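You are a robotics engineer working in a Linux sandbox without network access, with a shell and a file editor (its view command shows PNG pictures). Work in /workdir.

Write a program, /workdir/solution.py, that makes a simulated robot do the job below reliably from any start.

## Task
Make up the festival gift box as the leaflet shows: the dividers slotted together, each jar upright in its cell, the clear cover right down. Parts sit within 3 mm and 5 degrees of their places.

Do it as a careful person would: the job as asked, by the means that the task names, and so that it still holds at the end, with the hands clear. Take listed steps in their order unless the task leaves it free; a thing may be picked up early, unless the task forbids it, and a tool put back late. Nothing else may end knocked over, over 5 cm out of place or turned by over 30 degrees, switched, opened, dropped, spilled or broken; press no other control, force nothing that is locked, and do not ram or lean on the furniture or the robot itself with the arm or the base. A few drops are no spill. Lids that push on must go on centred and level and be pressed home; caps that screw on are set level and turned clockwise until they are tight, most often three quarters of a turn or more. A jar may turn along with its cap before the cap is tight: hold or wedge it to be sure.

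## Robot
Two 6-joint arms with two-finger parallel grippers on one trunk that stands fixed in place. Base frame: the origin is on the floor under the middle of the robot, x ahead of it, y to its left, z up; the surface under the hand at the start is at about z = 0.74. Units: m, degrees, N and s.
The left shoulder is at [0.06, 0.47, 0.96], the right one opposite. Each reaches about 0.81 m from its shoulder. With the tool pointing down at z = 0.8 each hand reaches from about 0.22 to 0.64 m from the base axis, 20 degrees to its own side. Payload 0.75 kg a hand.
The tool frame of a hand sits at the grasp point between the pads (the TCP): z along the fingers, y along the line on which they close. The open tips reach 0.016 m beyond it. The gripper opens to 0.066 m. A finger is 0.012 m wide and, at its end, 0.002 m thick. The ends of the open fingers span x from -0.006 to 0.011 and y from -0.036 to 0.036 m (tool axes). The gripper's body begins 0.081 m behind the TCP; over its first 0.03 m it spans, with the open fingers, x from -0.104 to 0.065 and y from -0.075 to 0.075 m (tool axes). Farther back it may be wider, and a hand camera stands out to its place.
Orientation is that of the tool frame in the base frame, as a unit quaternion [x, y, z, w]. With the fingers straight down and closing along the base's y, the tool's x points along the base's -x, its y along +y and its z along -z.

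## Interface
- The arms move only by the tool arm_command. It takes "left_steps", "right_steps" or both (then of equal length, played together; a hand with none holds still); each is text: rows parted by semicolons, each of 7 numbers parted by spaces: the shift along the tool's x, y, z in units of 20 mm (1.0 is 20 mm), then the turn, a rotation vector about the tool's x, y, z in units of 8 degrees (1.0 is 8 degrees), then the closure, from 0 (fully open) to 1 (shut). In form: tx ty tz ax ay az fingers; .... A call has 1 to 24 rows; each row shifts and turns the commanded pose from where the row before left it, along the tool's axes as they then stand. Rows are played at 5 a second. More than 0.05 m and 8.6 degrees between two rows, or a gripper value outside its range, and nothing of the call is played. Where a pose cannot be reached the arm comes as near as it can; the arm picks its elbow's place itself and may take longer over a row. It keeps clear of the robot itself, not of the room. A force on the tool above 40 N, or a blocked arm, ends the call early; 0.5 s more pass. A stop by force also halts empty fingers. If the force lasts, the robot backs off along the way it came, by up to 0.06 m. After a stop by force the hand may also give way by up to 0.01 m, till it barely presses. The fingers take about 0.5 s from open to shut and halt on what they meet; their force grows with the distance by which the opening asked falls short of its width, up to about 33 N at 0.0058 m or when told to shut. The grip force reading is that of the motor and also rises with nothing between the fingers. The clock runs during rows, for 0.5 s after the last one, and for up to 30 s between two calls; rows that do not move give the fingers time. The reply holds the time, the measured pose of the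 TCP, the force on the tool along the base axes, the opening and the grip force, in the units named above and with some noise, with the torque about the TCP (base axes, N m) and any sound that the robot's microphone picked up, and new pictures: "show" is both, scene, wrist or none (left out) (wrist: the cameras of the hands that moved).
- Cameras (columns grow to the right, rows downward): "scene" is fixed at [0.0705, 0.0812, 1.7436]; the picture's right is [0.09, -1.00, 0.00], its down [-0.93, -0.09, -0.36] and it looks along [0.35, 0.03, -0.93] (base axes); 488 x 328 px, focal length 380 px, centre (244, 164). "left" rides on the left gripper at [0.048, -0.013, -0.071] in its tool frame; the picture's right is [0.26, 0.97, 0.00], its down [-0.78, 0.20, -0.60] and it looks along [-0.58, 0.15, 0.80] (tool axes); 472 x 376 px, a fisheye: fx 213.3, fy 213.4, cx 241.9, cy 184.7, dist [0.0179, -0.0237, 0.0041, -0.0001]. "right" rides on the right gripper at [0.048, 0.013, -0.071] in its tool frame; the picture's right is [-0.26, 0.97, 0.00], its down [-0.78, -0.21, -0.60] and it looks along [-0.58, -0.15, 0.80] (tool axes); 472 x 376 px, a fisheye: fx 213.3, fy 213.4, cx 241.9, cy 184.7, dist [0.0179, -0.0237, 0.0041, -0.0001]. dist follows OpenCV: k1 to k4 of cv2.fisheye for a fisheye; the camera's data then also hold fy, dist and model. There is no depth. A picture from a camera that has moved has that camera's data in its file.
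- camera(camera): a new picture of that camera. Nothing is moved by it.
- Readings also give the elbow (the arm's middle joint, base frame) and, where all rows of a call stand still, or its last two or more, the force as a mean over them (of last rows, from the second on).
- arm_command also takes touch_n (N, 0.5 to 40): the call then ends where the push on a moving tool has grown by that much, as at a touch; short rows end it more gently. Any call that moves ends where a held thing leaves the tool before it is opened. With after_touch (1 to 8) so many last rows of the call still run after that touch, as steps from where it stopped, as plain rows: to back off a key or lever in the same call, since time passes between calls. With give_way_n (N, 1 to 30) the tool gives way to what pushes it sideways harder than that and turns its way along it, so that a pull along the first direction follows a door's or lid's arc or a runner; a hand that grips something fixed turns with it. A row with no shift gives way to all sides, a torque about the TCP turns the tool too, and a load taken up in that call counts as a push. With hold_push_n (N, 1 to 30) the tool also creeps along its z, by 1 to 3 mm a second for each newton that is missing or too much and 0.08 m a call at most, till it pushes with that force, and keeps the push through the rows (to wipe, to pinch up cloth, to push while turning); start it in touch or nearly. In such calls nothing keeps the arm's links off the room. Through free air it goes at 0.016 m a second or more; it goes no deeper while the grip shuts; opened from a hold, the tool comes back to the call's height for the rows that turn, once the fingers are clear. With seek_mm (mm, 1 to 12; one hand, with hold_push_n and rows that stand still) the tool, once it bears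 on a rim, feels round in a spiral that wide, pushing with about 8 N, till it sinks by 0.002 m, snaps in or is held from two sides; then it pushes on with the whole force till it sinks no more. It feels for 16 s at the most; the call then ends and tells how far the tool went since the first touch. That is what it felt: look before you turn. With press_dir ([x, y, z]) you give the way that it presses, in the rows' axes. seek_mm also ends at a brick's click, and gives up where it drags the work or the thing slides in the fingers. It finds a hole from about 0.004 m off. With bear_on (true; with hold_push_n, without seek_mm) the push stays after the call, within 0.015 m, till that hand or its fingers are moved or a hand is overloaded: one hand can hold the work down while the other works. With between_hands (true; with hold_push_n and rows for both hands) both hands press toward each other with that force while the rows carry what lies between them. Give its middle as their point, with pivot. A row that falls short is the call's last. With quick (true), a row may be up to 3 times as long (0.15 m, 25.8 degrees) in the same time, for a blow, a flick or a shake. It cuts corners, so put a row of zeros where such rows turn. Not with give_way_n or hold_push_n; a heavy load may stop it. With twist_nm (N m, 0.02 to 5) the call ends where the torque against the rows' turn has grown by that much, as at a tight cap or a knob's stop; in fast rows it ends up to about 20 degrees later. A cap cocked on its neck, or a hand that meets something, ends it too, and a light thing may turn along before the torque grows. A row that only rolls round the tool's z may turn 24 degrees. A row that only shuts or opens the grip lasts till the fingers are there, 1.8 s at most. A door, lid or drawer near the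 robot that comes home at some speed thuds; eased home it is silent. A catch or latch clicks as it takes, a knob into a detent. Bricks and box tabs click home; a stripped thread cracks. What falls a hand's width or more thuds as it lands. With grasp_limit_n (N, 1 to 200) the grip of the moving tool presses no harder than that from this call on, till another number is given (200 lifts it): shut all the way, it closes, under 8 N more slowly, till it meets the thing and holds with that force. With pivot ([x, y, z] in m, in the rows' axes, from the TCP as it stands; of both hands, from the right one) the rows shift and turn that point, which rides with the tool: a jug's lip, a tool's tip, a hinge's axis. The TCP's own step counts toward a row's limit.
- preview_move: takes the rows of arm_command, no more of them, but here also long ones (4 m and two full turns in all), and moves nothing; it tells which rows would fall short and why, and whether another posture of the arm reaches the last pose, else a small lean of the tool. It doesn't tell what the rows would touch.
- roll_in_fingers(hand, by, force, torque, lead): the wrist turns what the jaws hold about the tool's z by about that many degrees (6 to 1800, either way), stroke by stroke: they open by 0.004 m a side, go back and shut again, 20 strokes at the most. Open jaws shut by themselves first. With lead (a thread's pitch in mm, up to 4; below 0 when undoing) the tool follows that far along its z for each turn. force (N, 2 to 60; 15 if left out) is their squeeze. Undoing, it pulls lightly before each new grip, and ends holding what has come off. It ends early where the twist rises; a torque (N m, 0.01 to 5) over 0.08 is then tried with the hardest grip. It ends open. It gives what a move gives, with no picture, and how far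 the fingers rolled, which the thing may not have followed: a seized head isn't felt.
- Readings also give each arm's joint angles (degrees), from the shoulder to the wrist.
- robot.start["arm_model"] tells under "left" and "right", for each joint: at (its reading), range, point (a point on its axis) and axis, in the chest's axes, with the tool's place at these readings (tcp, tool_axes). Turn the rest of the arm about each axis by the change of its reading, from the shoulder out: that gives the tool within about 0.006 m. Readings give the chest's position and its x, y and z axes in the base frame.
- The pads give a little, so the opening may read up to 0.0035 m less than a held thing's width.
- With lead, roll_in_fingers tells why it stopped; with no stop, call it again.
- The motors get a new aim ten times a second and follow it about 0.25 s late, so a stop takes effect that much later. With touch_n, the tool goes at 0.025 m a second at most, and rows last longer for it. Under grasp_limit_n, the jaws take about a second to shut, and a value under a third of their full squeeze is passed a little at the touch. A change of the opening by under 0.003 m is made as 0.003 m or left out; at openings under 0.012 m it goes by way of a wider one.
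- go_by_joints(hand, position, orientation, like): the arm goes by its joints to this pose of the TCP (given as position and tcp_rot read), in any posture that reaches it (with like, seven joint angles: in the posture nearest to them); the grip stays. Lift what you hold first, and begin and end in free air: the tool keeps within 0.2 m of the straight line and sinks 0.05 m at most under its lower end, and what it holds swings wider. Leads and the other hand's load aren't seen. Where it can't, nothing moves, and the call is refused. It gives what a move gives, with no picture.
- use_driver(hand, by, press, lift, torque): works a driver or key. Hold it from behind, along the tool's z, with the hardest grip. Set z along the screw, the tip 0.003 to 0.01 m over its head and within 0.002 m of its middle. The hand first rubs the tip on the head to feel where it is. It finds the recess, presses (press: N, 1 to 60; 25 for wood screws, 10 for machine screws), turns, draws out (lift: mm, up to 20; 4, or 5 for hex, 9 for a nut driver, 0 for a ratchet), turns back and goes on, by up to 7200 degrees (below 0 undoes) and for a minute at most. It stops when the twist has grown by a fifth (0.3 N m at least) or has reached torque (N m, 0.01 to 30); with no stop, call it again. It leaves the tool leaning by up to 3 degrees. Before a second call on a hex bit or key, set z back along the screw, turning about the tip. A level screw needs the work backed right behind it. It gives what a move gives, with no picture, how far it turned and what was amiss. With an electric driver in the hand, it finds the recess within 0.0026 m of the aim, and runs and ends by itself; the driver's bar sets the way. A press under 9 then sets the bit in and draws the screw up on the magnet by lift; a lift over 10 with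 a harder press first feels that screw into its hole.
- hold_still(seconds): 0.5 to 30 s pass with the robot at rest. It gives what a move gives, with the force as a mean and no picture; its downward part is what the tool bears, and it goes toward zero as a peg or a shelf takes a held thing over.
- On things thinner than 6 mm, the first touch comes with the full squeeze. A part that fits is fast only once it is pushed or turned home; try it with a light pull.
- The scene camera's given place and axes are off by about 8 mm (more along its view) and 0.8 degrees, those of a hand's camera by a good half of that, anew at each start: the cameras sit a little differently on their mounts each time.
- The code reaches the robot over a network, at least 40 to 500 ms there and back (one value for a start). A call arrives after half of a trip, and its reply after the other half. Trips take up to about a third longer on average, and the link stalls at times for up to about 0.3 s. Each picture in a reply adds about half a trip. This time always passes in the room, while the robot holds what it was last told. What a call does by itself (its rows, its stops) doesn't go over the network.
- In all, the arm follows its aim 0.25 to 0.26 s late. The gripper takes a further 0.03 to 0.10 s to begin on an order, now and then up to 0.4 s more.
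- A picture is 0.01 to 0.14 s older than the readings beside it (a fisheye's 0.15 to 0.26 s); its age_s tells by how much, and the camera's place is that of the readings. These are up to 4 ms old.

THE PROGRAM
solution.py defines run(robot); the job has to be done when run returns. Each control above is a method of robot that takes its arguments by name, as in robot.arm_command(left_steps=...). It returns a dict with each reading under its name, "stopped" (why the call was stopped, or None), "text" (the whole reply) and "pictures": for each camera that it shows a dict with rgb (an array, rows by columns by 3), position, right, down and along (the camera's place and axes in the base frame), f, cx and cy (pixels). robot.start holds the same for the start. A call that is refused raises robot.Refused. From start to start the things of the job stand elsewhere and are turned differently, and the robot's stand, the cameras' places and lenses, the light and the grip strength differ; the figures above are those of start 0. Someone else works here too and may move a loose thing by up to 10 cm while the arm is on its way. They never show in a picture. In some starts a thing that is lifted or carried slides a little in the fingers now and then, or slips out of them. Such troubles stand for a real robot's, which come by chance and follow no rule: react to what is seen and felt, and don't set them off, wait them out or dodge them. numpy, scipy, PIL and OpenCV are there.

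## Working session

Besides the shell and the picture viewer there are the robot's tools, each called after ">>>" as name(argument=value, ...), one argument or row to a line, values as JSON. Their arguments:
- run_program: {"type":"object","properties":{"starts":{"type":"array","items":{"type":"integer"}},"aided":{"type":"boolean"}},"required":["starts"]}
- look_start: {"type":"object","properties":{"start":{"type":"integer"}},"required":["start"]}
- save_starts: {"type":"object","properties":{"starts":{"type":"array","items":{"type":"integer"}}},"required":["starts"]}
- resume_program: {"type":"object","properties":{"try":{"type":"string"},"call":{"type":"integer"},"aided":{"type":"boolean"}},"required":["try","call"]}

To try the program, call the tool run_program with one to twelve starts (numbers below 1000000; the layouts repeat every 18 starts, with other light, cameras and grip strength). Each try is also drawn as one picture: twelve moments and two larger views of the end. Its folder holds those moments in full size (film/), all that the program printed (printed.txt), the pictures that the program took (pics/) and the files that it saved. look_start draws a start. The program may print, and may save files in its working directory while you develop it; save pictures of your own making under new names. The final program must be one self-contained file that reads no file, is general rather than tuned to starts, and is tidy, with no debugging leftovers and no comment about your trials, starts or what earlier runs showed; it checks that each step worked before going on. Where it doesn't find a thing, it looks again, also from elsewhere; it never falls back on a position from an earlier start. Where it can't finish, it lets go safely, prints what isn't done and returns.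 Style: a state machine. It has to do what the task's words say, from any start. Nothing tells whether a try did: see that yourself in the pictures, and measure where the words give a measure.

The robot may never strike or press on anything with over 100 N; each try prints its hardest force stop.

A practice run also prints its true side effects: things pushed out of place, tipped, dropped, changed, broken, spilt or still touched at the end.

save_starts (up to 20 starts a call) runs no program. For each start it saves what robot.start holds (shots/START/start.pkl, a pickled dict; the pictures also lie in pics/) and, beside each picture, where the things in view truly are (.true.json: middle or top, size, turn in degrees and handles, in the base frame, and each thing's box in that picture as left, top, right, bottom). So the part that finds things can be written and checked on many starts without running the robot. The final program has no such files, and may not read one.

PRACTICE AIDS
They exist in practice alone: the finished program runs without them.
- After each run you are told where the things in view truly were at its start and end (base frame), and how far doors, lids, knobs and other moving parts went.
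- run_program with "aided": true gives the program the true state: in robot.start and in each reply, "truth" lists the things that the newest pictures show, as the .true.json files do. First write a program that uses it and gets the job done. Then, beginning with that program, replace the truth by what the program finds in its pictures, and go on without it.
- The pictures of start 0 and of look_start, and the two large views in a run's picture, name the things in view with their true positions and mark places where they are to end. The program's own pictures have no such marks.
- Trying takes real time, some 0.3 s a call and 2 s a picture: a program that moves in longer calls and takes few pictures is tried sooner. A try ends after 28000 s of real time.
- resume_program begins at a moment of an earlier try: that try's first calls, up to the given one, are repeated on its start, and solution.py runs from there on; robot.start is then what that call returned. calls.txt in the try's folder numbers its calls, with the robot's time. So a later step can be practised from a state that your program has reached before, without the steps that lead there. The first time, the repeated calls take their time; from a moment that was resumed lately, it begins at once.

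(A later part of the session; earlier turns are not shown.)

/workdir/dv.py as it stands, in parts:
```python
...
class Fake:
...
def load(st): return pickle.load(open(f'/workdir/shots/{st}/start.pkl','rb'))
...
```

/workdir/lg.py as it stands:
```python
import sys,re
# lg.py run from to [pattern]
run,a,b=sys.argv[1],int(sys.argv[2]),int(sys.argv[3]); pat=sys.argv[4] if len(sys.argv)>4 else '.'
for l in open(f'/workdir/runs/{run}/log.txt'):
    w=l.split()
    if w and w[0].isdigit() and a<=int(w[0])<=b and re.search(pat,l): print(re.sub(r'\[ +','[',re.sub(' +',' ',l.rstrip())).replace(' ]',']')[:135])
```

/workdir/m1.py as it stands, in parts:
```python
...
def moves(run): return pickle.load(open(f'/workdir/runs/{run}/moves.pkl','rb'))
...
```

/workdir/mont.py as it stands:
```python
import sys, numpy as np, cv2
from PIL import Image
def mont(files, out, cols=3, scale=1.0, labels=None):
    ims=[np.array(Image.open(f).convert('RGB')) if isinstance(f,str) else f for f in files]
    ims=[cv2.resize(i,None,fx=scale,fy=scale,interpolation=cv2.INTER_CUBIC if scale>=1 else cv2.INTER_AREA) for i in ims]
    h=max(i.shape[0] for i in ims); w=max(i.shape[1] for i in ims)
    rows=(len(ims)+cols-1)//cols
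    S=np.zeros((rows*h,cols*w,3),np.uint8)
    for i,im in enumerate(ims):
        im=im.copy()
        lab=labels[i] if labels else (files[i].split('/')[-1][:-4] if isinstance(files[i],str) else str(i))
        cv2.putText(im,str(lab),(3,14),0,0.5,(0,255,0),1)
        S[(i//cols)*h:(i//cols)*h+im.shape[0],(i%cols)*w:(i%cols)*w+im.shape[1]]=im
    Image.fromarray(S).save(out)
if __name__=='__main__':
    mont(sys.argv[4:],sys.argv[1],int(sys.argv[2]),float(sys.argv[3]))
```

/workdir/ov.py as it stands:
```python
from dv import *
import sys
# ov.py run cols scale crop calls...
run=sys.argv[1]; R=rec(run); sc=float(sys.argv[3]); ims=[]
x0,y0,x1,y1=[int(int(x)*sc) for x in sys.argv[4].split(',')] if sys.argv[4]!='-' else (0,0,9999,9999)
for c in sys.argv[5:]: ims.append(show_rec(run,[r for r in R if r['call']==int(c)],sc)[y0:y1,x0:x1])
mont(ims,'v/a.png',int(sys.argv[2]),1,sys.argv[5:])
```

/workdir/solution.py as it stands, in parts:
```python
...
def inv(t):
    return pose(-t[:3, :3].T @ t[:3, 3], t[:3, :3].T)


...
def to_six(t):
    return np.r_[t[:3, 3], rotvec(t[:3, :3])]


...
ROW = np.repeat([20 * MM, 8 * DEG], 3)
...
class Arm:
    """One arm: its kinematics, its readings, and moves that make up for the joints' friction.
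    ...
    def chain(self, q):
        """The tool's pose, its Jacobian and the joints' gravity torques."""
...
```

>>> run_program(
  starts=[204,1,2,3],
  aided=true,
)

```text
start 204: the program ran to its end; ended at 1697 s after 893 calls; force stops 0; side effects: none; picture: runs/023_start204/film.png
truly, at the start (base frame, m): gift box middle [0.498, 0.037, 0.757], turned -17.0 degrees; card divider middle [0.284, -0.245, 0.764], turned -89.0 degrees; card divider middle [0.319, -0.245, 0.764], turned -89.0 degrees; card divider middle [0.354, -0.245, 0.764], turned -89.0 degrees; card divider middle [0.389, -0.244, 0.764], turned -89.0 degrees; aloo sev jar middle [0.426, 0.3, 0.77], turned -115.0 degrees; ratlami sev jar middle [0.494, 0.368, 0.77], turned -78.0 degrees; aloo sev jar middle [0.358, 0.368, 0.77], turned -91.0 degrees; ratlami sev jar middle [0.358, 0.232, 0.77], turned -104.0 degrees; gathiya jar middle [0.494, 0.232, 0.77], turned -67.0 degrees; ratlami sev jar middle [0.494, 0.3, 0.77], turned -80.0 degrees; aloo sev jar middle [0.358, 0.3, 0.77], turned -93.0 degrees; ratlami sev jar middle [0.426, 0.232, 0.77], turned -106.0 degrees; aloo sev jar middle [0.426, 0.368, 0.77], turned -69.0 degrees; clear cover middle [0.507, -0.243, 0.789], turned -89.0 degrees; jar tray middle [0.426, 0.3, 0.746], turned -90.0 degrees
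truly, at the end (base frame, m): gift box middle [0.366, 0.049, 0.757], turned 8.0 degrees; card divider middle [0.362, 0.076, 0.759], turned -172.0 degrees; card divider middle [0.369, 0.024, 0.759], turned -172.0 degrees; card divider middle [0.339, 0.047, 0.759], turned -83.0 degrees; card divider middle [0.392, 0.054, 0.759], turned -82.0 degrees; aloo sev jar middle [0.318, -0.009, 0.771], turned -61.0 degrees; ratlami sev jar middle [0.358, 0.103, 0.771], turned -72.0 degrees; aloo sev jar middle [0.409, 0.11, 0.771], turned 96.0 degrees; ratlami sev jar middle [0.373, -0.003, 0.771], turned 39.0 degrees; gathiya jar middle [0.365, 0.049, 0.771], turned -77.0 degrees; ratlami sev jar middle [0.312, 0.043, 0.771], turned 154.0 degrees; aloo sev jar middle [0.425, 0.005, 0.771], turned -88.0 degrees; ratlami sev jar middle [0.416, 0.055, 0.771], turned -100.0 degrees; aloo sev jar middle [0.306, 0.095, 0.771], turned -75.0 degrees; clear cover middle [0.366, 0.05, 0.784], turned -82.0 degrees; jar tray middle [0.432, 0.294, 0.746], turned -89.0 degrees
Setback: the divider has slid out of its groove
Setback: the divider has slid out of its groove
Setback: test drop box
Setback: test drop box
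Setback: test drop path
Setback: the left arm falls short
Setback: the left arm falls short
Setback: the left arm falls short
Setback: the left arm falls short
Setback: the left arm falls short
Setback: the left arm falls short
Setback: the left arm falls short
Setback: test drop box
The gift box is made up.
real 1986 cpu 233

start 1: the program ran to its end; ended at 618 s after 328 calls; force stops 0; side effects: none; picture: runs/023_start1/film.png
truly, at the start (base frame, m): gift box middle [0.469, 0.044, 0.757], turned -90.0 degrees; card divider middle [0.285, -0.179, 0.764], turned -103.0 degrees; card divider middle [0.319, -0.186, 0.764], turned -103.0 degrees; card divider middle [0.353, -0.194, 0.764], turned -103.0 degrees; card divider middle [0.387, -0.202, 0.764], turned -103.0 degrees; aloo sev jar middle [0.421, 0.275, 0.77], turned -115.0 degrees; ratlami sev jar middle [0.489, 0.344, 0.77], turned -78.0 degrees; aloo sev jar middle [0.353, 0.343, 0.77], turned -91.0 degrees; ratlami sev jar middle [0.353, 0.207, 0.77], turned -104.0 degrees; gathiya jar middle [0.489, 0.208, 0.77], turned -67.0 degrees; ratlami sev jar middle [0.489, 0.276, 0.77], turned -80.0 degrees; aloo sev jar middle [0.353, 0.275, 0.77], turned -93.0 degrees; ratlami sev jar middle [0.421, 0.207, 0.77], turned -106.0 degrees; aloo sev jar middle [0.421, 0.343, 0.77], turned -69.0 degrees; clear cover middle [0.502, -0.228, 0.789], turned -103.0 degrees; jar tray middle [0.421, 0.275, 0.746], turned -90.0 degrees
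truly, at the end (base frame, m): gift box middle [0.314, 0.063, 0.757], turned -87.0 degrees; card divider middle [0.313, 0.09, 0.759], turned -177.0 degrees; card divider middle [0.315, 0.036, 0.759], turned -177.0 degrees; card divider middle [0.287, 0.062, 0.759], turned -87.0 degrees; card divider middle [0.34, 0.064, 0.759], turned -87.0 degrees; aloo sev jar middle [0.42, 0.279, 0.77], turned -116.0 degrees; ratlami sev jar middle [0.489, 0.346, 0.77], turned -79.0 degrees; aloo sev jar middle [0.353, 0.348, 0.77], turned -92.0 degrees; ratlami sev jar middle [0.349, 0.24, 0.766], turned 89.0 degrees; gathiya jar middle [0.315, 0.063, 0.771], turned -67.0 degrees; ratlami sev jar middle [0.488, 0.278, 0.77], turned -81.0 degrees; aloo sev jar middle [0.352, 0.286, 0.77], turned -95.0 degrees; ratlami sev jar middle [0.419, 0.211, 0.77], turned -107.0 degrees; aloo sev jar middle [0.421, 0.347, 0.77], turned -70.0 degrees; clear cover middle [0.507, -0.228, 0.789], turned -102.0 degrees; divider board middle [0.431, -0.212, 0.749], turned -103.0 degrees
Setback: test drop tray
Setback: the left arm falls short
Setback: the left arm falls short
Setback: the left arm falls short
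Setback: the left arm falls short
Setback: the left arm falls short
Setback: the left arm falls short
Setback: the left arm falls short
Setback: the left arm falls short
Setback: the left arm falls short
Setback: the left arm cannot reach there
Setback: the left arm falls short
Setback: the left arm falls short
Setback: the left arm falls short
Setback: the left arm's joints cannot go there
Setback: the left arm falls short
Not done: the orange jar is not in its place in cell (0, -1); the orange jar is not in its place in cell (1, 0); the orange jar is not in its place in cell (-1, 0); the orange jar is not in its place in cell (0, 1); the blue jar is not in its place in cell (1, -1); the blue jar is not in its place in cell (-1, -1); the blue jar is not in its place in cell (1, 1); the blue jar is not in its place in cell (-1, 1); the cover is not right down
real 744 cpu 57

start 2: the program ran to its end; ended at 1402 s after 647 calls; force stops 0; side effects: none; picture: runs/023_start2/film.png
truly, at the start (base frame, m): gift box middle [0.484, 0.145, 0.757], turned 1.0 degrees; card divider middle [0.278, -0.116, 0.764], turned -89.0 degrees; card divider middle [0.313, -0.116, 0.764], turned -89.0 degrees; card divider middle [0.348, -0.115, 0.764], turned -89.0 degrees; card divider middle [0.383, -0.115, 0.764], turned -89.0 degrees; aloo sev jar middle [0.402, 0.383, 0.77], turned -114.0 degrees; ratlami sev jar middle [0.469, 0.453, 0.77], turned -77.0 degrees; aloo sev jar middle [0.333, 0.45, 0.77], turned -90.0 degrees; ratlami sev jar middle [0.336, 0.314, 0.77], turned -103.0 degrees; gathiya jar middle [0.472, 0.317, 0.77], turned -66.0 degrees; ratlami sev jar middle [0.47, 0.385, 0.77], turned -79.0 degrees; aloo sev jar middle [0.334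, 0.382, 0.77], turned -92.0 degrees; ratlami sev jar middle [0.404, 0.315, 0.77], turned -105.0 degrees; aloo sev jar middle [0.401, 0.451, 0.77], turned -68.0 degrees; clear cover middle [0.519, -0.199, 0.788], turned -169.0 degrees; divider board middle [0.428, -0.114, 0.749], turned -89.0 degrees
truly, at the end (base frame, m): gift box middle [0.349, 0.094, 0.757], turned 0.0 degrees; card divider middle [0.349, 0.121, 0.759], turned 0.0 degrees; card divider middle [0.349, 0.068, 0.759], turned 0.0 degrees; card divider middle [0.322, 0.094, 0.759], turned -90.0 degrees; card divider middle [0.376, 0.095, 0.759], turned -90.0 degrees; aloo sev jar middle [0.295, 0.041, 0.771], turned 1.0 degrees; ratlami sev jar middle [0.349, 0.147, 0.771], turned -80.0 degrees; aloo sev jar middle [0.296, 0.146, 0.771], turned -91.0 degrees; ratlami sev jar middle [0.349, 0.041, 0.771], turned -95.0 degrees; gathiya jar middle [0.348, 0.094, 0.771], turned -71.0 degrees; ratlami sev jar middle [0.295, 0.094, 0.771], turned 3.0 degrees; aloo sev jar middle [0.401, 0.042, 0.771], turned -90.0 degrees; ratlami sev jar middle [0.402, 0.095, 0.771], turned -105.0 degrees; aloo sev jar middle [0.402, 0.147, 0.771], turned -113.0 degrees; clear cover middle [0.349, 0.095, 0.784], turned 180.0 degrees; jar tray middle [0.403, 0.383, 0.746], turned -89.0 degrees
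Setback: test drop tray
Setback: test drop tray
Setback: test drop box
Setback: test drop tray
The gift box is made up.
real 1552 cpu 157

start 3: the program ran to its end; ended at 1410 s after 726 calls; force stops 0; side effects: none; picture: runs/023_start3/film.png
truly, at the start (base frame, m): gift box middle [0.463, 0.083, 0.757], turned -92.0 degrees; card divider middle [0.283, -0.185, 0.764], turned -82.0 degrees; card divider middle [0.318, -0.18, 0.764], turned -82.0 degrees; card divider middle [0.353, -0.175, 0.764], turned -82.0 degrees; card divider middle [0.387, -0.171, 0.764], turned -82.0 degrees; aloo sev jar middle [0.389, 0.345, 0.77], turned -106.0 degrees; ratlami sev jar middle [0.445, 0.423, 0.77], turned -69.0 degrees; aloo sev jar middle [0.311, 0.401, 0.77], turned -82.0 degrees; ratlami sev jar middle [0.333, 0.267, 0.77], turned -95.0 degrees; gathiya jar middle [0.467, 0.289, 0.77], turned -58.0 degrees; ratlami sev jar middle [0.456, 0.356, 0.77], turned -71.0 degrees; aloo sev jar middle [0.322, 0.334, 0.77], turned -84.0 degrees; ratlami sev jar middle [0.4, 0.278, 0.77], turned -97.0 degrees; aloo sev jar middle [0.378, 0.412, 0.77], turned -60.0 degrees; clear cover middle [0.504, -0.154, 0.789], turned -82.0 degrees; divider board middle [0.432, -0.164, 0.749], turned -82.0 degrees
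truly, at the end (base frame, m): gift box middle [0.346, 0.039, 0.757], turned -81.0 degrees; card divider middle [0.342, 0.065, 0.759], turned -171.0 degrees; card divider middle [0.35, 0.012, 0.759], turned -171.0 degrees; card divider middle [0.32, 0.034, 0.759], turned -81.0 degrees; card divider middle [0.372, 0.043, 0.759], turned -81.0 degrees; aloo sev jar middle [0.301, -0.022, 0.771], turned -96.0 degrees; ratlami sev jar middle [0.337, 0.091, 0.771], turned -69.0 degrees; aloo sev jar middle [0.39, 0.099, 0.771], turned -164.0 degrees; ratlami sev jar middle [0.353, -0.013, 0.771], turned 166.0 degrees; gathiya jar middle [0.346, 0.038, 0.771], turned -61.0 degrees; ratlami sev jar middle [0.293, 0.03, 0.771], turned -115.0 degrees; aloo sev jar middle [0.405, -0.006, 0.771], turned -78.0 degrees; ratlami sev jar middle [0.398, 0.047, 0.771], turned -95.0 degrees; aloo sev jar middle [0.286, 0.081, 0.771], turned -53.0 degrees; clear cover middle [0.346, 0.039, 0.784], turned -81.0 degrees; jar tray middle [0.389, 0.345, 0.746], turned -81.0 degrees
Setback: test drop path
Setback: test drop path
Setback: test drop path
Setback: test drop tray
Setback: the left arm was stopped: stopped in row 8 (left hand): the held thing left the tool; the commanded pose is now the measured one
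The gift box is made up.
real 1607 cpu 171
```

```bash
cd /workdir && for r in 023_start204 023_start1 023_start2 023_start3; do echo == $r; grep -E "TESTDROP|fallen|refined| stand |TROUBLE|DROPPED|state (fetch_fallen|stand_jar|put_back)" runs/$r/log.txt | cut -c1-170; done
```

```text
== 023_start204
58 117 TROUBLE the divider has slid out of its groove
201 316 TROUBLE the divider has slid out of its groove
268 420 TESTDROP box [371.81  10.29 875.  ]
269 422 TROUBLE test drop box
273 427 DROPPED
286 463 fallen orange [0.85 0.86 0.  ] [371.84 -10.73 781.03] [ 0.08 -0.68  0.73]
286 463 state fetch_fallen
286 463 fallen at [373.95 -28.48 799.91] [ 0.08 -0.68  0.73]
291 480 refined 0.87 [371.53 -10.34 782.62] [ 0.09 -0.63  0.77]
293 482 refined 0.87 [372.09  -9.7  784.07] [ 0.07 -0.64  0.77]
295 486 refined 0.88 [372.18  -9.56 784.29] [ 0.07 -0.63  0.77]
297 491 state stand_jar
297 491 stand [ 495.2   73.9  793.6 -128.7] 39.86 39.86
366 619 TESTDROP box [360.45  96.17 875.  ]
367 621 TROUBLE test drop box
371 626 DROPPED
384 661 fallen orange [0.59 0.58 0.56] [358.99  91.43 771.74] [0.04 0.09 1.  ]
384 661 state fetch_fallen
384 661 fallen at [359.94  93.82 797.62] [0.04 0.09 1.  ]
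387 672 refined 0.49 [367.06  83.96 774.04] [-0.29  0.41  0.87]
389 675 refined 0.49 [367.65  81.75 773.72] [-0.31  0.5   0.81]
391 678 refined 0.52 [368.09  79.87 774.33] [-0.32  0.55  0.77]
393 683 state stand_jar
393 683 stand [467.7 251.1 792.  107.1] 4.93 4.93
467 813 TESTDROP path [393.8  143.67 875.  ]
468 815 TROUBLE test drop path
472 821 DROPPED
485 856 fallen blue [0.86 0.   0.  ] [397.82 153.89 762.89] [0.99 0.15 0.09]
485 856 state fetch_fallen
485 856 fallen at [423.44 157.72 765.16] [0.99 0.15 0.09]
487 863 refined 0.92 [398.38 154.62 762.38] [0.98 0.16 0.11]
489 866 refined 0.92 [398.24 155.42 762.84] [0.98 0.16 0.11]
491 871 TROUBLE the left arm falls short
504 901 fallen blue [0.88 0.   0.  ] [394.37 153.59 762.88] [0.99 0.13 0.07]
504 901 state fetch_fallen
504 901 fallen at [420.11 156.85 764.57] [0.99 0.13 0.07]
506 908 refined 0.94 [394.61 153.57 762.5 ] [0.99 0.13 0.06]
508 911 refined 0.94 [394.98 154.39 762.5 ] [0.99 0.13 0.09]
512 919 TROUBLE the left arm falls short
525 948 fallen blue [0.89 0.   0.  ] [394.37 153.38 762.69] [0.99 0.14 0.06]
525 948 state fetch_fallen
525 948 fallen at [420.05 157.1  764.38] [0.99 0.14 0.06]
527 956 refined 0.94 [394.67 153.59 762.65] [0.99 0.14 0.09]
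529 958 refined 0.94 [395.14 154.06 762.54] [0.98 0.14 0.11]
533 966 TROUBLE the left arm falls short
546 996 fallen blue [0.88 0.   0.  ] [394.49 153.5  762.93] [0.99 0.14 0.07]
546 996 state fetch_fallen
546 996 fallen at [420.17 157.12 764.7 ] [0.99 0.14 0.07]
548 1003 refined 0.93 [394.89 153.92 762.42] [0.99 0.13 0.09]
550 1006 refined 0.95 [395.   153.89 762.67] [0.99 0.13 0.1 ]
554 1014 TROUBLE the left arm falls short
567 1044 fallen blue [0.88 0.   0.  ] [394.66 153.23 763.37] [0.99 0.13 0.08]
567 1044 state fetch_fallen
567 1044 fallen at [420.36 156.68 765.34] [0.99 0.13 0.08]
569 1051 refined 0.93 [395.35 153.36 762.61] [0.99 0.12 0.11]
571 1053 refined 0.95 [395.59 153.75 762.71] [0.99 0.12 0.11]
575 1061 TROUBLE the left arm falls short
588 1091 fallen blue [0.88 0.   0.  ] [396.54 152.92 763.5 ] [0.99 0.12 0.08]
588 1091 state fetch_fallen
588 1091 fallen at [422.27 155.99 765.62] [0.99 0.12 0.08]
590 1098 refined 0.92 [397.14 152.79 762.76] [0.99 0.11 0.11]
592 1101 refined 0.95 [397.15 153.42 762.86] [0.99 0.12 0.1 ]
598 1112 TROUBLE the left arm falls short
611 1142 fallen blue [0.88 0.   0.  ] [396.52 152.86 763.36] [0.99 0.12 0.08]
611 1142 state fetch_fallen
611 1142 fallen at [422.26 155.94 765.34] [0.99 0.12 0.08]
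613 1149 refined 0.93 [397.09 152.97 762.96] [0.99 0.11 0.11]
615 1152 refined 0.94 [397.13 153.17 763.18] [0.99 0.11 0.11]
619 1160 TROUBLE the left arm falls short
632 1190 fallen blue [0.9 0.  0. ] [396.95 152.9  763.9 ] [0.99 0.09 0.09]
632 1190 state fetch_fallen
632 1190 fallen at [422.74 155.28 766.15] [0.99 0.09 0.09]
634 1197 refined 0.91 [397.96 152.7  763.13] [0.98 0.11 0.13]
636 1200 refined 0.95 [397.92 153.   763.  ] [0.99 0.1  0.11]
642 1210 refined 0.95 [397.9  153.16 763.79] [0.99 0.08 0.1 ]
644 1215 state stand_jar
644 1215 stand [452.4 296.5 799.8 111.5] 60.47 48.0
661 1257 fallen blue [0.82 0.   0.  ] [464.27 301.66 767.85] [ 0.08 -1.    0.04]
661 1257 state fetch_fallen
661 1257 fallen at [466.47 275.78 768.84] [ 0.08 -1.    0.04]
663 1266 refined 0.89 [464.57 301.87 767.81] [ 0.1  -1.    0.01]
665 1268 refined 0.9 [465.06 300.7  766.28] [ 0.1  -0.99  0.04]
669 1274 refined 0.95 [465.1  300.5  766.48] [ 0.11 -0.99  0.05]
671 1280 state stand_jar
671 1280 stand [ 440.2  301.4  794.8 -159.3] 54.98 48.0
760 1438 TESTDROP box [408.42  72.09 875.  ]
761 1440 TROUBLE test drop box
765 1446 DROPPED
778 1481 fallen blue [0.49 0.49 0.49] [414.83  38.21 823.32] [-0.01  0.06  1.  ]
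778 1481 state fetch_fallen
778 1481 fallen at [414.47  39.82 849.27] [-0.01  0.06  1.  ]
781 1492 refined 0.34 [414.13  38.05 823.56] [-0.03  0.06  1.  ]
783 1496 refined 0.28 [413.78  37.67 823.55] [-0.01  0.07  1.  ]
785 1500 refined 0.25 [413.95  38.03 823.71] [-0.02  0.05  1.  ]
787 1507 state stand_jar
787 1507 stand [421.9 297.8 794.1 109.8] 4.93 4.93
== 023_start1
242 425 TESTDROP tray [390.83 195.13 875.  ]
243 427 TROUBLE test drop tray
247 434 DROPPED
260 472 fallen orange [ 0.64  0.4  -0.21] [367.2  148.06 764.  ] [-1.   -0.08 -0.02]
260 472 state fetch_fallen
260 472 fallen at [341.29 146.01 763.6 ] [-1.   -0.08 -0.02]
263 485 refined 0.72 [366.69 147.54 763.68] [-1.   -0.09 -0.02]
265 488 refined 0.75 [366.16 148.06 765.34] [-0.99 -0.09 -0.06]
271 499 TROUBLE the left arm falls short
279 523 TROUBLE the left arm falls short
285 536 TROUBLE the left arm falls short
291 548 TROUBLE the left arm falls short
294 553 TROUBLE the left arm falls short
298 562 TROUBLE the left arm falls short
301 567 TROUBLE the left arm falls short
304 572 TROUBLE the left arm falls short
307 577 TROUBLE the left arm falls short
311 581 TROUBLE the left arm cannot reach there
316 595 TROUBLE the left arm falls short
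319 601 TROUBLE the left arm falls short
322 604 TROUBLE the left arm falls short
323 606 TROUBLE the left arm's joints cannot go there
328 618 TROUBLE the left arm falls short
== 023_start2
228 439 TESTDROP tray [363.39 276.57 875.  ]
229 441 TROUBLE test drop tray
233 448 DROPPED
292 571 TESTDROP tray [454.11 351.69 875.  ]
293 574 TROUBLE test drop tray
297 581 DROPPED
310 621 fallen orange [ 0.54  0.   -0.  ] [399.11 318.69 768.06] [-0.56 -0.83 -0.02]
310 621 state fetch_fallen
310 621 fallen at [384.63 297.1  767.51] [-0.56 -0.83 -0.02]
313 632 refined 0.46 [398.18 316.49 765.66] [-0.59 -0.8   0.08]
315 636 refined 0.53 [398.39 316.46 765.62] [-0.58 -0.81  0.08]
317 640 refined 0.57 [398.32 316.27 765.96] [-0.59 -0.8   0.09]
319 646 state stand_jar
319 646 stand [412.2 308.8 795.3  86.3] 60.08 48.0
388 788 TESTDROP box [316.6  116.43 875.  ]
389 790 TROUBLE test drop box
393 796 DROPPED
406 837 fallen blue [0.1  0.1  0.11] [262.75 396.37 770.06] [ 0.59 -0.8  -0.12]
413 858 fallen blue [0. 0. 0.] [171.88 222.98 790.02] [-0.26 -0.44 -0.86]
420 882 fallen blue [0.48 0.   0.  ] [267.62 403.89 763.93] [ 0.53 -0.85 -0.02]
427 904 fallen blue [0.93 0.   0.  ] [269.32 401.83 762.45] [ 0.54 -0.84  0.07]
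427 904 state fetch_fallen
427 904 fallen at [283.44 380.08 764.34] [ 0.54 -0.84  0.07]
429 912 refined 0.95 [269.43 401.68 762.27] [ 0.54 -0.84  0.09]
431 915 refined 0.95 [269.64 401.76 762.47] [ 0.55 -0.83  0.1 ]
437 927 refined 0.91 [269.56 401.93 762.51] [ 0.55 -0.83  0.09]
439 933 state stand_jar
439 933 stand [424.8 354.1 799.2 119.9] 85.4 48.0
453 973 fallen blue [0.86 0.   0.  ] [424.44 327.06 765.87] [ 0.4  -0.91  0.14]
453 973 state fetch_fallen
453 973 fallen at [434.83 303.5  769.49] [ 0.4  -0.91  0.14]
455 982 refined 0.9 [424.13 328.08 765.98] [ 0.43 -0.9   0.08]
457 985 refined 0.93 [423.92 327.94 765.96] [ 0.45 -0.89  0.1 ]
459 989 refined 0.94 [423.86 327.76 766.59] [ 0.44 -0.89  0.12]
461 995 state stand_jar
461 995 stand [412.9 388.4 793.3  97.2] 49.99 48.0
532 1141 TESTDROP tray [410.18 431.76 875.  ]
533 1144 TROUBLE test drop tray
537 1151 DROPPED
550 1190 fallen blue [0.89 0.   0.  ] [419.64 427.19 765.96] [ 0.65 -0.74  0.15]
550 1190 state fetch_fallen
550 1190 fallen at [436.65 407.91 769.82] [ 0.65 -0.74  0.15]
552 1198 refined 0.87 [418.38 427.6  766.42] [ 0.69 -0.72  0.1 ]
554 1202 refined 0.9 [418.34 427.65 766.69] [ 0.68 -0.72  0.12]
556 1207 refined 0.91 [418.49 427.59 767.09] [ 0.67 -0.72  0.15]
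558 1213 state stand_jar
558 1213 stand [412.7 389.9 793.8  97.2] 50.06 48.0
== 023_start3
237 406 TESTDROP path [353.01 160.31 875.  ]
238 408 TROUBLE test drop path
242 415 DROPPED
255 452 fallen orange [0.76 0.52 0.  ] [369.06 195.71 767.42] [0.25 0.92 0.32]
255 452 state fetch_fallen
255 452 fallen at [375.52 219.51 775.68] [0.25 0.92 0.32]
258 464 refined 0.8 [367.74 194.47 767.65] [0.25 0.93 0.25]
260 467 refined 0.65 [368.2  197.14 767.31] [0.27 0.9  0.35]
262 470 refined 0.66 [367.84 197.3  767.43] [0.26 0.89 0.37]
264 476 state stand_jar
264 476 stand [ 349.4  255.   792.8 -171.5] 49.96 48.0
355 637 TESTDROP path [434.81 234.44 875.  ]
356 639 TROUBLE test drop path
360 646 DROPPED
373 682 fallen orange [0.74 0.03 0.72] [416.54 246.49 775.48] [ 0.55 -0.33  0.76]
373 682 state fetch_fallen
373 682 fallen at [430.92 237.8  795.32] [ 0.55 -0.33  0.76]
375 688 refined 0.74 [417.54 246.58 775.46] [ 0.52 -0.34  0.79]
378 692 refined 0.73 [417.61 246.91 775.84] [ 0.51 -0.33  0.79]
380 696 refined 0.69 [418.73 246.36 774.11] [ 0.5  -0.32  0.81]
382 701 state stand_jar
382 701 stand [439.8 287.6 794.4 109.1] 40.27 40.27
461 846 TESTDROP path [349.17 184.08 875.  ]
462 849 TROUBLE test drop path
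466 855 DROPPED
479 892 fallen blue [0.77 0.   0.  ] [416.96 249.52 770.44] [ 0.21  0.97 -0.12]
486 912 fallen blue [0.77 0.   0.  ] [417.15 250.42 769.44] [ 0.19  0.98 -0.07]
486 912 state fetch_fallen
486 912 fallen at [422.17 275.86 767.58] [ 0.19  0.98 -0.07]
489 924 refined 0.85 [416.41 250.89 770.78] [ 0.21  0.97 -0.1 ]
491 927 refined 0.88 [416.17 251.22 770.88] [ 0.22  0.97 -0.09]
493 930 refined 0.91 [415.87 251.58 770.62] [ 0.23  0.97 -0.08]
495 936 state stand_jar
495 936 stand [ 366.5  320.   797.2 -163. ] 75.08 48.0
574 1083 TESTDROP tray [306.93 371.73 875.  ]
575 1085 TROUBLE test drop tray
579 1092 DROPPED
592 1128 fallen blue [0.6 0.  0. ] [403.71 304.   766.4 ] [ 0.74 -0.67  0.04]
599 1148 fallen blue [0.93 0.   0.  ] [402.77 304.34 765.63] [ 0.72 -0.68  0.13]
599 1148 state fetch_fallen
599 1148 fallen at [421.49 286.63 769.07] [ 0.72 -0.68  0.13]
601 1155 refined 0.94 [402.93 304.17 764.61] [ 0.74 -0.66  0.13]
603 1158 refined 0.92 [403.01 303.6  764.24] [ 0.72 -0.67  0.15]
606 1164 refined 0.91 [402.91 303.18 764.9 ] [ 0.7  -0.69  0.16]
608 1170 state stand_jar
608 1170 stand [395.8 344.8 793.9  89.6] 50.23 48.0
609 1174 TROUBLE the left arm was stopped: stopped in row 8 (left hand): the held thing left the tool; the commanded pose is now the measured one
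613 1181 DROPPED
626 1216 fallen blue [0.89 0.   0.  ] [416.   268.31 764.99] [ 0.44 -0.89  0.11]
626 1216 state fetch_fallen
626 1216 fallen at [427.33 245.08 767.87] [ 0.44 -0.89  0.11]
628 1224 refined 0.91 [416.6  268.83 764.62] [ 0.44 -0.89  0.09]
630 1227 refined 0.93 [416.58 268.72 764.41] [ 0.45 -0.89  0.1 ]
634 1234 refined 0.95 [416.23 268.56 764.37] [ 0.46 -0.88  0.11]
636 1239 state stand_jar
636 1239 stand [395.9 345.5 793.4  89.6] 49.84 48.0
```

```bash
cd /workdir && python3 lg.py 023_start1 260 300 'move|TROUBLE|TEXT|STOP' | cut -c1-220; python3 - <<'EOF'
import pickle,numpy as np
np.set_printoptions(suppress=True,precision=0,linewidth=200)
M=pickle.load(open('/workdir/runs/023_start1/moves.pkl','rb'))
for m in M:
    if 258<=m['call']<=300: print(m['call'],m['side'],np.degrees(m['q0']),np.degrees(m['commands'][-1]),np.degrees(m['q1']),m['F'])
EOF
python3 lg.py 023_start204 485 493 'move|TROUBLE|TEXT|STOP' | cut -c1-220; python3 ov.py 023_start204 3 1 - 484 487 489 > /dev/null 2>&1; grep camera runs/023_start204/calls.txt | awk '$1>482 && $1<500{print $1}' | tr '\n' ' '
```

```text
262 485 move l 109 [345.1 155.1 833.8] err [-0.52 1.83 -2.39] [0.46 -0.15 0.23] F [0.3, 0.3, -0.8]
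264 488 move l 41 [347. 146.5 796.] err [1.62 -2.08 2.05] [0.02 0.13 -0.09] F [1.0, -0.6, -0.8]
266 491 move l 29 [347.4 146.9 793.8] err [2.27 0.43 26.71] [-0.03 -0.2 -0.19] F [0.5, -0.9, 3.1]
267 492 move l 27 [343.1 147.1 790.8] err [-2. 0.63 23.71] [0.64 0.89 -1.03] F [-2.0, 2.2, 3.3]
268 494 move l 24 [339.1 146.1 788.9] err [-6.01 -0.34 21.78] [1.29 2.25 -2.24] F [-2.3, 4.1, 3.6]
269 495 move l 23 [330.7 148.7 785.1] err [-14.46 2.25 18.02] [3.5 4.7 -4.18] F [-0.4, -0.5, 0.3]
271 499 TROUBLE the left arm falls short
273 503 move l C 45 [285.1 178.2 873.1] err [3.48 -1.16 23.25] [6.75 2.86 -6.22] F [2.8, -3.6, -0.5]
275 513 move l 52 [300. 193.5 945.2] err [15.4 -8.16 25.51] [8.64 2.33 -5.04] F [3.7, -4.0, 1.2]
277 519 move l 182 [223.5 71.4 862.4] err [-7.44 13.68 16.26] [6.08 2.26 -0.63] F [-1.1, 4.9, -0.7]
279 523 TROUBLE the left arm falls short
281 527 move l C 8 [214.8 133.5 888.7] err [1.87 13.25 13.7] [6.15 0.33 -1.05] F [1.8, -4.0, 1.6]
282 530 move l 31 [220.2 142.8 939.4] err [5.13 5.63 19.77] [5.95 2.93 -1.11] F [0.0, -0.9, -0.9]
285 536 TROUBLE the left arm falls short
287 540 move l C 8 [209.9 136. 888.8] err [0.07 16.58 13.8] [5.16 0.04 0.07] F [3.4, -5.9, -0.3]
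288 542 move l 31 [217.8 144.1 941.] err [4.17 8.7 21.38] [4.37 2.53 0.81] F [1.4, -1.8, 0.2]
291 548 TROUBLE the left arm falls short
294 553 TROUBLE the left arm falls short
296 556 move l C 5 [181. 259.5 950.3] err [8.35 20.97 24.38] [5.44 -1.04 -3.51] F [1.3, -4.3, 0.1]
298 562 TROUBLE the left arm falls short
259 left [ 19.   8. 118.  32.  45. -85.] [ 39.   9. 108.  -0.  53.   1.] [ 39.  10. 108.  -1.  53.   1.] [1.8, -1.4, 0.8]
261 left [ 39.  10. 108.  -1.  53.   1.] [ 61.  18. 119. -49.  31. -73.] [ 61.  18. 119. -51.  31. -71.] [0.3, 0.3, -0.8]
264 left [ 61.  18. 119. -51.  31. -71.] [ 61.  25. 118. -57.  27. -63.] [ 61.  25. 118. -57.  27. -63.] [1.0, -0.6, -0.8]
266 left [ 61.  25. 118. -57.  27. -63.] [ 61.  29. 118. -64.  25. -55.] [ 61.  25. 118. -59.  27. -62.] [0.5, -0.9, 3.1]
267 left [ 61.  25. 118. -59.  27. -62.] [ 62.  30. 118. -65.  24. -54.] [ 61.  25. 118. -57.  27. -65.] [-2.0, 2.2, 3.3]
268 left [ 61.  25. 118. -57.  27. -65.] [ 62.  31. 118. -66.  23. -53.] [ 61.  25. 118. -54.  26. -69.] [-2.3, 4.1, 3.6]
269 left [ 61.  25. 118. -54.  26. -69.] [ 62.  32. 118. -67.  22. -52.] [ 62.  25. 118. -48.  27. -76.] [-0.4, -0.5, 0.3]
270 left [ 62.  25. 118. -48.  27. -76.] [ 62.  33. 118. -68.  21. -51.] [ 62.  25. 118. -40.  28. -88.] [1.9, -3.5, 0.6]
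271 left [ 62.  25. 118. -40.  28. -88.] [ 62.  29. 118. -44.  24. -84.] [  62.   23.  117.  -26.   36. -109.] [-0.6, 0.3, -4.9]
272 left [  62.   23.  117.  -26.   36. -109.] [  62.   27.  117.  -30.   32. -105.] [  62.   22.  115.  -21.   45. -122.] [-0.2, -0.1, -3.8]
273 left [  62.   22.  115.  -21.   45. -122.] [  63.   20.  113.  -23.   49. -121.] [  63.   17.  107.  -19.   63. -134.] [2.8, -3.6, -0.5]
274 left [  63.   17.  107.  -19.   63. -134.] [ 52.   5. 118.  -5.  49.   5.] [ 52.   6. 105.  -4.  68.  -2.] [3.7, -4.0, 1.2]
277 left [ 52.   6. 105.  -4.  68.  -2.] [ 68.  27.  99.  -2.  46. -11.] [ 69.  25.  95.   0.  61. -17.] [-1.1, 4.9, -0.7]
278 left [ 69.  25.  95.   0.  61. -17.] [ 68.  27. 101.  -2.  44. -11.] [ 69.  25.  97.   0.  60. -17.] [-0.7, 2.6, -3.0]
279 left [ 69.  25.  97.   0.  60. -17.] [ 68.  27. 100.  -2.  52. -11.] [ 69.  25.  96.  -1.  67. -17.] [-0.6, 1.4, -1.9]
280 left [ 69.  25.  96.  -1.  67. -17.] [ 68.  27. 100.  -3.  60. -11.] [ 69.  25.  95.  -2.  75. -18.] [-1.5, 4.3, -2.2]
281 left [ 69.  25.  95.  -2.  75. -18.] [ 68.  26.  98.  -4.  69. -11.] [ 69.  25.  92.  -4.  84. -18.] [1.8, -4.0, 1.6]
282 left [ 69.  25.  92.  -4.  84. -18.] [ 66.   6. 118.  -3.  46.   7.] [ 65.   5. 107.  -0.  65.  -2.] [0.0, -0.9, -0.9]
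284 left [ 65.   5. 107.  -0.  65.  -2.] [ 68.  26. 103.  -2.  42.  -9.] [ 69.  23.  98.   0.  58. -16.] [-1.9, 4.5, -1.5]
285 left [ 69.  23.  98.   0.  58. -16.] [ 68.  24. 104.  -2.  49.  -8.] [ 69.  23.  98.  -0.  64. -15.] [1.5, -3.9, -4.2]
286 left [ 69.  23.  98.  -0.  64. -15.] [ 68.  24. 104.  -3.  55.  -7.] [ 69.  23.  98.  -2.  71. -13.] [0.7, -2.3, -4.4]
287 left [ 69.  23.  98.  -2.  71. -13.] [ 68.  23. 103.  -4.  62.  -5.] [ 69.  21.  97.  -4.  78. -12.] [3.4, -5.9, -0.3]
288 left [ 69.  21.  97.  -4.  78. -12.] [ 66.   4. 119.  -3.  44.   9.] [ 65.   4. 109.  -0.  63.  -0.] [1.4, -1.8, 0.2]
290 left [ 65.   4. 109.  -0.  63.  -0.] [ 69.  25. 105.  -2.  40.  -8.] [ 70.  22. 101.   0.  57. -16.] [0.3, -1.2, 2.3]
291 left [ 70.  22. 101.   0.  57. -16.] [ 70.  22. 108.  -2.  45.  -7.] [ 71.  21. 104.  -0.  62. -15.] [2.4, -6.3, -3.0]
292 left [ 71.  21. 104.  -0.  62. -15.] [ 72.  21. 111.  -3.  50.  -6.] [ 72.  19. 108.  -2.  67. -13.] [3.0, -5.9, -2.8]
293 left [ 72.  19. 108.  -2.  67. -13.] [ 72.  17. 114.  -5.  59.  -5.] [ 72.  14. 109.  -4.  76. -13.] [1.4, -4.1, 0.0]
294 left [ 72.  14. 109.  -4.  76. -13.] [ 73.  15. 117.  -7.  65.  -4.] [ 73.  12. 111.  -7.  83. -13.] [1.7, -6.9, -2.5]
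295 left [ 73.  12. 111.  -7.  83. -13.] [ 73.  13. 118.  -9.  71.  -4.] [ 73.  10. 113. -10.  88. -14.] [2.5, -6.4, -2.6]
296 left [ 73.  10. 113. -10.  88. -14.] [ 74.  10. 120. -13.  78.  -6.] [ 73.   7. 113. -15.  96. -17.] [1.3, -4.3, 0.1]
297 left [ 73.   7. 113. -15.  96. -17.] [ 66. -17. 145.  -3.  40.   8.] [ 61. -20. 132.  -0.  65.  -5.] [2.4, -3.9, 2.2]
298 left [ 61. -20. 132.  -0.  65.  -5.] [ 62. -19. 140.  -3.  54.   4.] [ 59. -19. 126.  -3.  77.  -7.] [-2.9, 3.2, -2.3]
299 left [ 59. -19. 126.  -3.  77.  -7.] [ 60. -18. 133.  -5.  65.   2.] [ 58. -16. 118.  -6.  86.  -8.] [-3.9, 4.9, -2.2]
300 left [ 58. -16. 118.  -6.  86.  -8.] [ 58. -15. 125.  -9.  76.   1.] [ 57. -10. 108. -10.  95. -10.] [-0.5, 0.5, 1.3]
486 863 move l 88 [415.1 189.2 830.] err [0.63 -2.38 0.89] [-0.28 0.15 -0.38] F [-0.6, 0.4, -0.2]
488 866 move l 42 [416.2 172.2 791.8] err [-0.87 -0.46 -0.18] [0.01 -0.13 -0.01] F [1.3, -0.9, -1.3]
491 871 TROUBLE the left arm falls short
493 874 move l C 45 [424.2 157.1 828.9] err [0.76 -0.25 0.31] [0.1 -0.2 -0.01] F [1.5, -0.9, -1.0]
483 485 487 489 495 497 499 
```

```bash
cd /workdir && sed -n 264,268p runs/023_start1/calls.txt | cut -c1-400; ls runs/023_start1 | head -20; python3 - <<'EOF'
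import pickle,numpy as np
from dv import *
M=pickle.load(open('/workdir/runs/023_start1/moves.pkl','rb'))
A=Arm(Fake(load(1)),'left')
ms={m['call']:m for m in M}
c=ms[264]['cmd']; rows=[]
for q in ms[266]['commands']:
    aim=A.chain(q)[0]; row=to_six(inv(c)@aim)/ROW; c=aim; rows.append(row)
text="; ".join(" ".join(f"{v:.5f}" for v in (*r,0)) for r in rows)
open('solution.py','w').write(f'''
def run(robot):
    t={text!r}
    d=robot.preview_move(left_steps=t); print(list(d)); print(d["text"])
    d=robot.arm_command(left_steps=t); print(list(d)); print(d["text"]); print(d["stopped"])
    p=d["left_position"]; p=[p[0],p[1],p[2]+0.01]
    d=robot.go_by_joints(hand="left",position=p,orientation=d["left_tcp_rot"],like=d["left_joint angles"]); print(p); print(d["text"])
    d=robot.arm_command(left_steps="0 0 0 0 0 0 0",show="both"); print(d["text"])
''')
EOF
```

```text
264 488.2 s arm_command
265 488.4 s camera
266 490.8 s arm_command
267 492.4 s arm_command
268 494.0 s arm_command
calls.txt
film
film.png
log.txt
moves.pkl
pics
printed.txt
rec.pkl
solution.py
```

>>> resume_program(
  try="023_start1",
  call=265,
)

```text
start 1: the program ran to its end; ended at 492 s after 4 calls; force stops 0; side effects: none; picture: runs/024_start1/film.png
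truly, at the start (base frame, m): gift box middle [0.469, 0.044, 0.757], turned -90.0 degrees; card divider middle [0.285, -0.179, 0.764], turned -103.0 degrees; card divider middle [0.319, -0.186, 0.764], turned -103.0 degrees; card divider middle [0.353, -0.194, 0.764], turned -103.0 degrees; card divider middle [0.387, -0.202, 0.764], turned -103.0 degrees; aloo sev jar middle [0.421, 0.275, 0.77], turned -115.0 degrees; ratlami sev jar middle [0.489, 0.344, 0.77], turned -78.0 degrees; aloo sev jar middle [0.353, 0.343, 0.77], turned -91.0 degrees; ratlami sev jar middle [0.353, 0.207, 0.77], turned -104.0 degrees; gathiya jar middle [0.489, 0.208, 0.77], turned -67.0 degrees; ratlami sev jar middle [0.489, 0.276, 0.77], turned -80.0 degrees; aloo sev jar middle [0.353, 0.275, 0.77], turned -93.0 degrees; ratlami sev jar middle [0.421, 0.207, 0.77], turned -106.0 degrees; aloo sev jar middle [0.421, 0.343, 0.77], turned -69.0 degrees; clear cover middle [0.502, -0.228, 0.789], turned -103.0 degrees; jar tray middle [0.421, 0.275, 0.746], turned -90.0 degrees
truly, at the end (base frame, m): gift box middle [0.35, 0.035, 0.757], turned -85.0 degrees; card divider middle [0.348, 0.061, 0.759], turned -175.0 degrees; card divider middle [0.352, 0.008, 0.759], turned -175.0 degrees; card divider middle [0.323, 0.032, 0.759], turned -85.0 degrees; card divider middle [0.376, 0.037, 0.759], turned -85.0 degrees; aloo sev jar middle [0.421, 0.275, 0.77], turned -115.0 degrees; ratlami sev jar middle [0.489, 0.344, 0.77], turned -78.0 degrees; aloo sev jar middle [0.353, 0.343, 0.77], turned -91.0 degrees; ratlami sev jar middle [0.368, 0.145, 0.763], turned -83.0 degrees; gathiya jar middle [0.351, 0.035, 0.771], turned -65.0 degrees; ratlami sev jar middle [0.489, 0.276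, 0.77], turned -80.0 degrees; aloo sev jar middle [0.353, 0.275, 0.77], turned -93.0 degrees; ratlami sev jar middle [0.421, 0.207, 0.77], turned -106.0 degrees; aloo sev jar middle [0.421, 0.343, 0.77], turned -69.0 degrees; clear cover middle [0.507, -0.228, 0.789], turned -102.0 degrees; jar tray middle [0.421, 0.275, 0.746], turned -90.0 degrees
ft_tcp_rot: [0.962, 0.047, 0.258, 0.072]
left_ft_force: [-0.1, -0.3, 3.5]
left_moment: [0.12, 0.01, 0.14]
left_gripper_width: 0.0661
left_gripper_force: 0.1
left_joint angles: [61.2, 25.3, 0.0, 118.1, -58.5, 26.9, -62.2]
left_elbow: [0.1482, 0.3111, 1.206]
left hand out of reach, approached as far as the arm can: row 3 (row 3: the arm would meet the robot's body; short by 0.01 m and 0.0 degrees)
right_position: [0.2672, -0.3602, 0.9753]
right_tcp_rot: [-0.217, 0.976, -0.002, -0.003]
right_ft_force: [0.7, 0.2, 0.4]
right_moment: [0.0, 0.01, 0.0]
right_gripper_width: 0.0661
right_gripper_force: 0.0
right_joint angles: [28.0, -20.9, 0.0, 127.7, -0.1, 73.7, 2.9]
right_elbow: [0.015, -0.4939, 1.2619]
left joints allow a turn about the tool's z of: [110.0, -230.0]
chest position: [-0.0, -0.0001, 0.9599]
chest axes: [[1.0, 0.0, 0.0], [0.0, 1.0, 0.0], [0.0, 0.0, 1.0]]
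None
[0.3344, 0.1312, 0.8039000000000001]
t: 491.0
left_position: [0.3317, 0.1352, 0.7915]
left_tcp_rot: [0.965, 0.044, 0.251, 0.061]
left_ft_force: [0.4, -1.5, -2.3]
left_moment: [-0.1, 0.04, -0.15]
left_gripper_width: 0.0661
left_gripper_force: 0.0
left_joint angles: [61.2, 25.3, 0.0, 118.2, -56.0, 27.5, -65.0]
left_elbow: [0.1482, 0.3111, 1.206]
right_position: [0.2672, -0.3602, 0.9753]
right_tcp_rot: [-0.217, 0.976, -0.002, -0.003]
right_ft_force: [0.6, 1.1, -0.1]
right_moment: [0.02, -0.01, -0.02]
right_gripper_width: 0.0661
right_gripper_force: 0.0
right_joint angles: [28.0, -20.9, 0.0, 127.7, -0.1, 73.7, 2.9]
right_elbow: [0.015, -0.4939, 1.2619]
chest position: [-0.0, -0.0001, 0.9599]
chest axes: [[1.0, 0.0, 0.0], [0.0, 1.0, 0.0], [0.0, 0.0, 1.0]]
t: 492.0
left_position: [0.3316, 0.1354, 0.7914]
left_tcp_rot: [0.965, 0.044, 0.251, 0.06]
left_ft_force: [0.5, -1.8, -1.8]
left_mean force: [0.79, -1.59, -2.89]
left_moment: [-0.11, 0.01, -0.1]
left_gripper_width: 0.0661
left_gripper_force: 0.0
left_joint angles: [61.2, 25.3, 0.0, 118.2, -55.9, 27.6, -65.0]
left_elbow: [0.1482, 0.3111, 1.206]
right_position: [0.2672, -0.3602, 0.9753]
right_tcp_rot: [-0.217, 0.976, -0.002, -0.003]
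right_ft_force: [-0.3, -0.2, 0.6]
right_mean force: [0.17, 0.46, 0.06]
right_moment: [0.0, 0.01, -0.01]
right_gripper_width: 0.0661
right_gripper_force: 0.0
right_joint angles: [28.0, -20.9, 0.0, 127.7, -0.1, 73.7, 2.9]
right_elbow: [0.015, -0.4939, 1.2619]
left joints allow a turn about the tool's z of: [110.0, -240.0]
chest position: [-0.0, -0.0001, 0.9599]
chest axes: [[1.0, 0.0, 0.0], [0.0, 1.0, 0.0], [0.0, 0.0, 1.0]]
```

```bash
cd /workdir && head -c 2200 runs/024_start1/printed.txt; echo; grep -l "out of reach" runs/*/log.txt | head
```

```text
['stopped', 'text', 'left hand would fall short', 'pictures']
left hand would fall short: row 3, 4, 5 (row 3: the arm would meet the robot's body; short by 0.011 m and 0.0 degrees; no clear posture reaches the last pose from here; it does with the tool turned by [13.0, 2.0, 7.0] degrees about the base axes)
['stopped', 'text', 't', 'left_position', 'left_tcp_rot', 'left_ft_force', 'left_moment', 'left_gripper_width', 'left_gripper_force', 'left_joint angles', 'left_elbow', 'left hand out of reach, approached as far as the arm can', 'right_position', 'right_tcp_rot', 'right_ft_force', 'right_moment', 'right_gripper_width', 'right_gripper_force', 'right_joint angles', 'right_elbow', "left joints allow a turn about the tool's z of", 'chest position', 'chest axes', 'pictures']
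t: 490.1
left_position: [0.3344, 0.1312, 0.7939]
left_tcp_rot: [0.962, 0.047, 0.258, 0.072]
left_ft_force: [-0.1, -0.3, 3.5]
left_moment: [0.12, 0.01, 0.14]
left_gripper_width: 0.0661
left_gripper_force: 0.1
left_joint angles: [61.2, 25.3, 0.0, 118.1, -58.5, 26.9, -62.2]
left_elbow: [0.1482, 0.3111, 1.206]
left hand out of reach, approached as far as the arm can: row 3 (row 3: the arm would meet the robot's body; short by 0.01 m and 0.0 degrees)
right_position: [0.2672, -0.3602, 0.9753]
right_tcp_rot: [-0.217, 0.976, -0.002, -0.003]
right_ft_force: [0.7, 0.2, 0.4]
right_moment: [0.0, 0.01, 0.0]
right_gripper_width: 0.0661
right_gripper_force: 0.0
right_joint angles: [28.0, -20.9, 0.0, 127.7, -0.1, 73.7, 2.9]
right_elbow: [0.015, -0.4939, 1.2619]
left joints allow a turn about the tool's z of: [110.0, -230.0]
chest position: [-0.0, -0.0001, 0.9599]
chest axes: [[1.0, 0.0, 0.0], [0.0, 1.0, 0.0], [0.0, 0.0, 1.0]]
None
[0.3344, 0.1312, 0.8039000000000001]
t: 491.0
left_position: [0.3317, 0.1352, 0.7915]
left_tcp_rot: [0.965, 0.044, 0.251, 0.061]
left_ft_force: [0.4, -1.5, -2.3]
left_moment: [-0.1, 0.04, -0.15]
left_gripper_width: 0.0661
left_gripper_force: 0.0
left_joint angles: [61.2, 25.3, 0.0, 118.2, -56.0, 27.5, -65.0]
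left_elbow: [0.1482, 0.3111, 1.206]
right_position: [0.2672, -0.3602, 0.9753]
right_tcp_rot: [-0.217, 0.976, -0.002, -0.003]
right_ft_force: [0.6, 1.1, -0.1]
right_moment: [0.02
```

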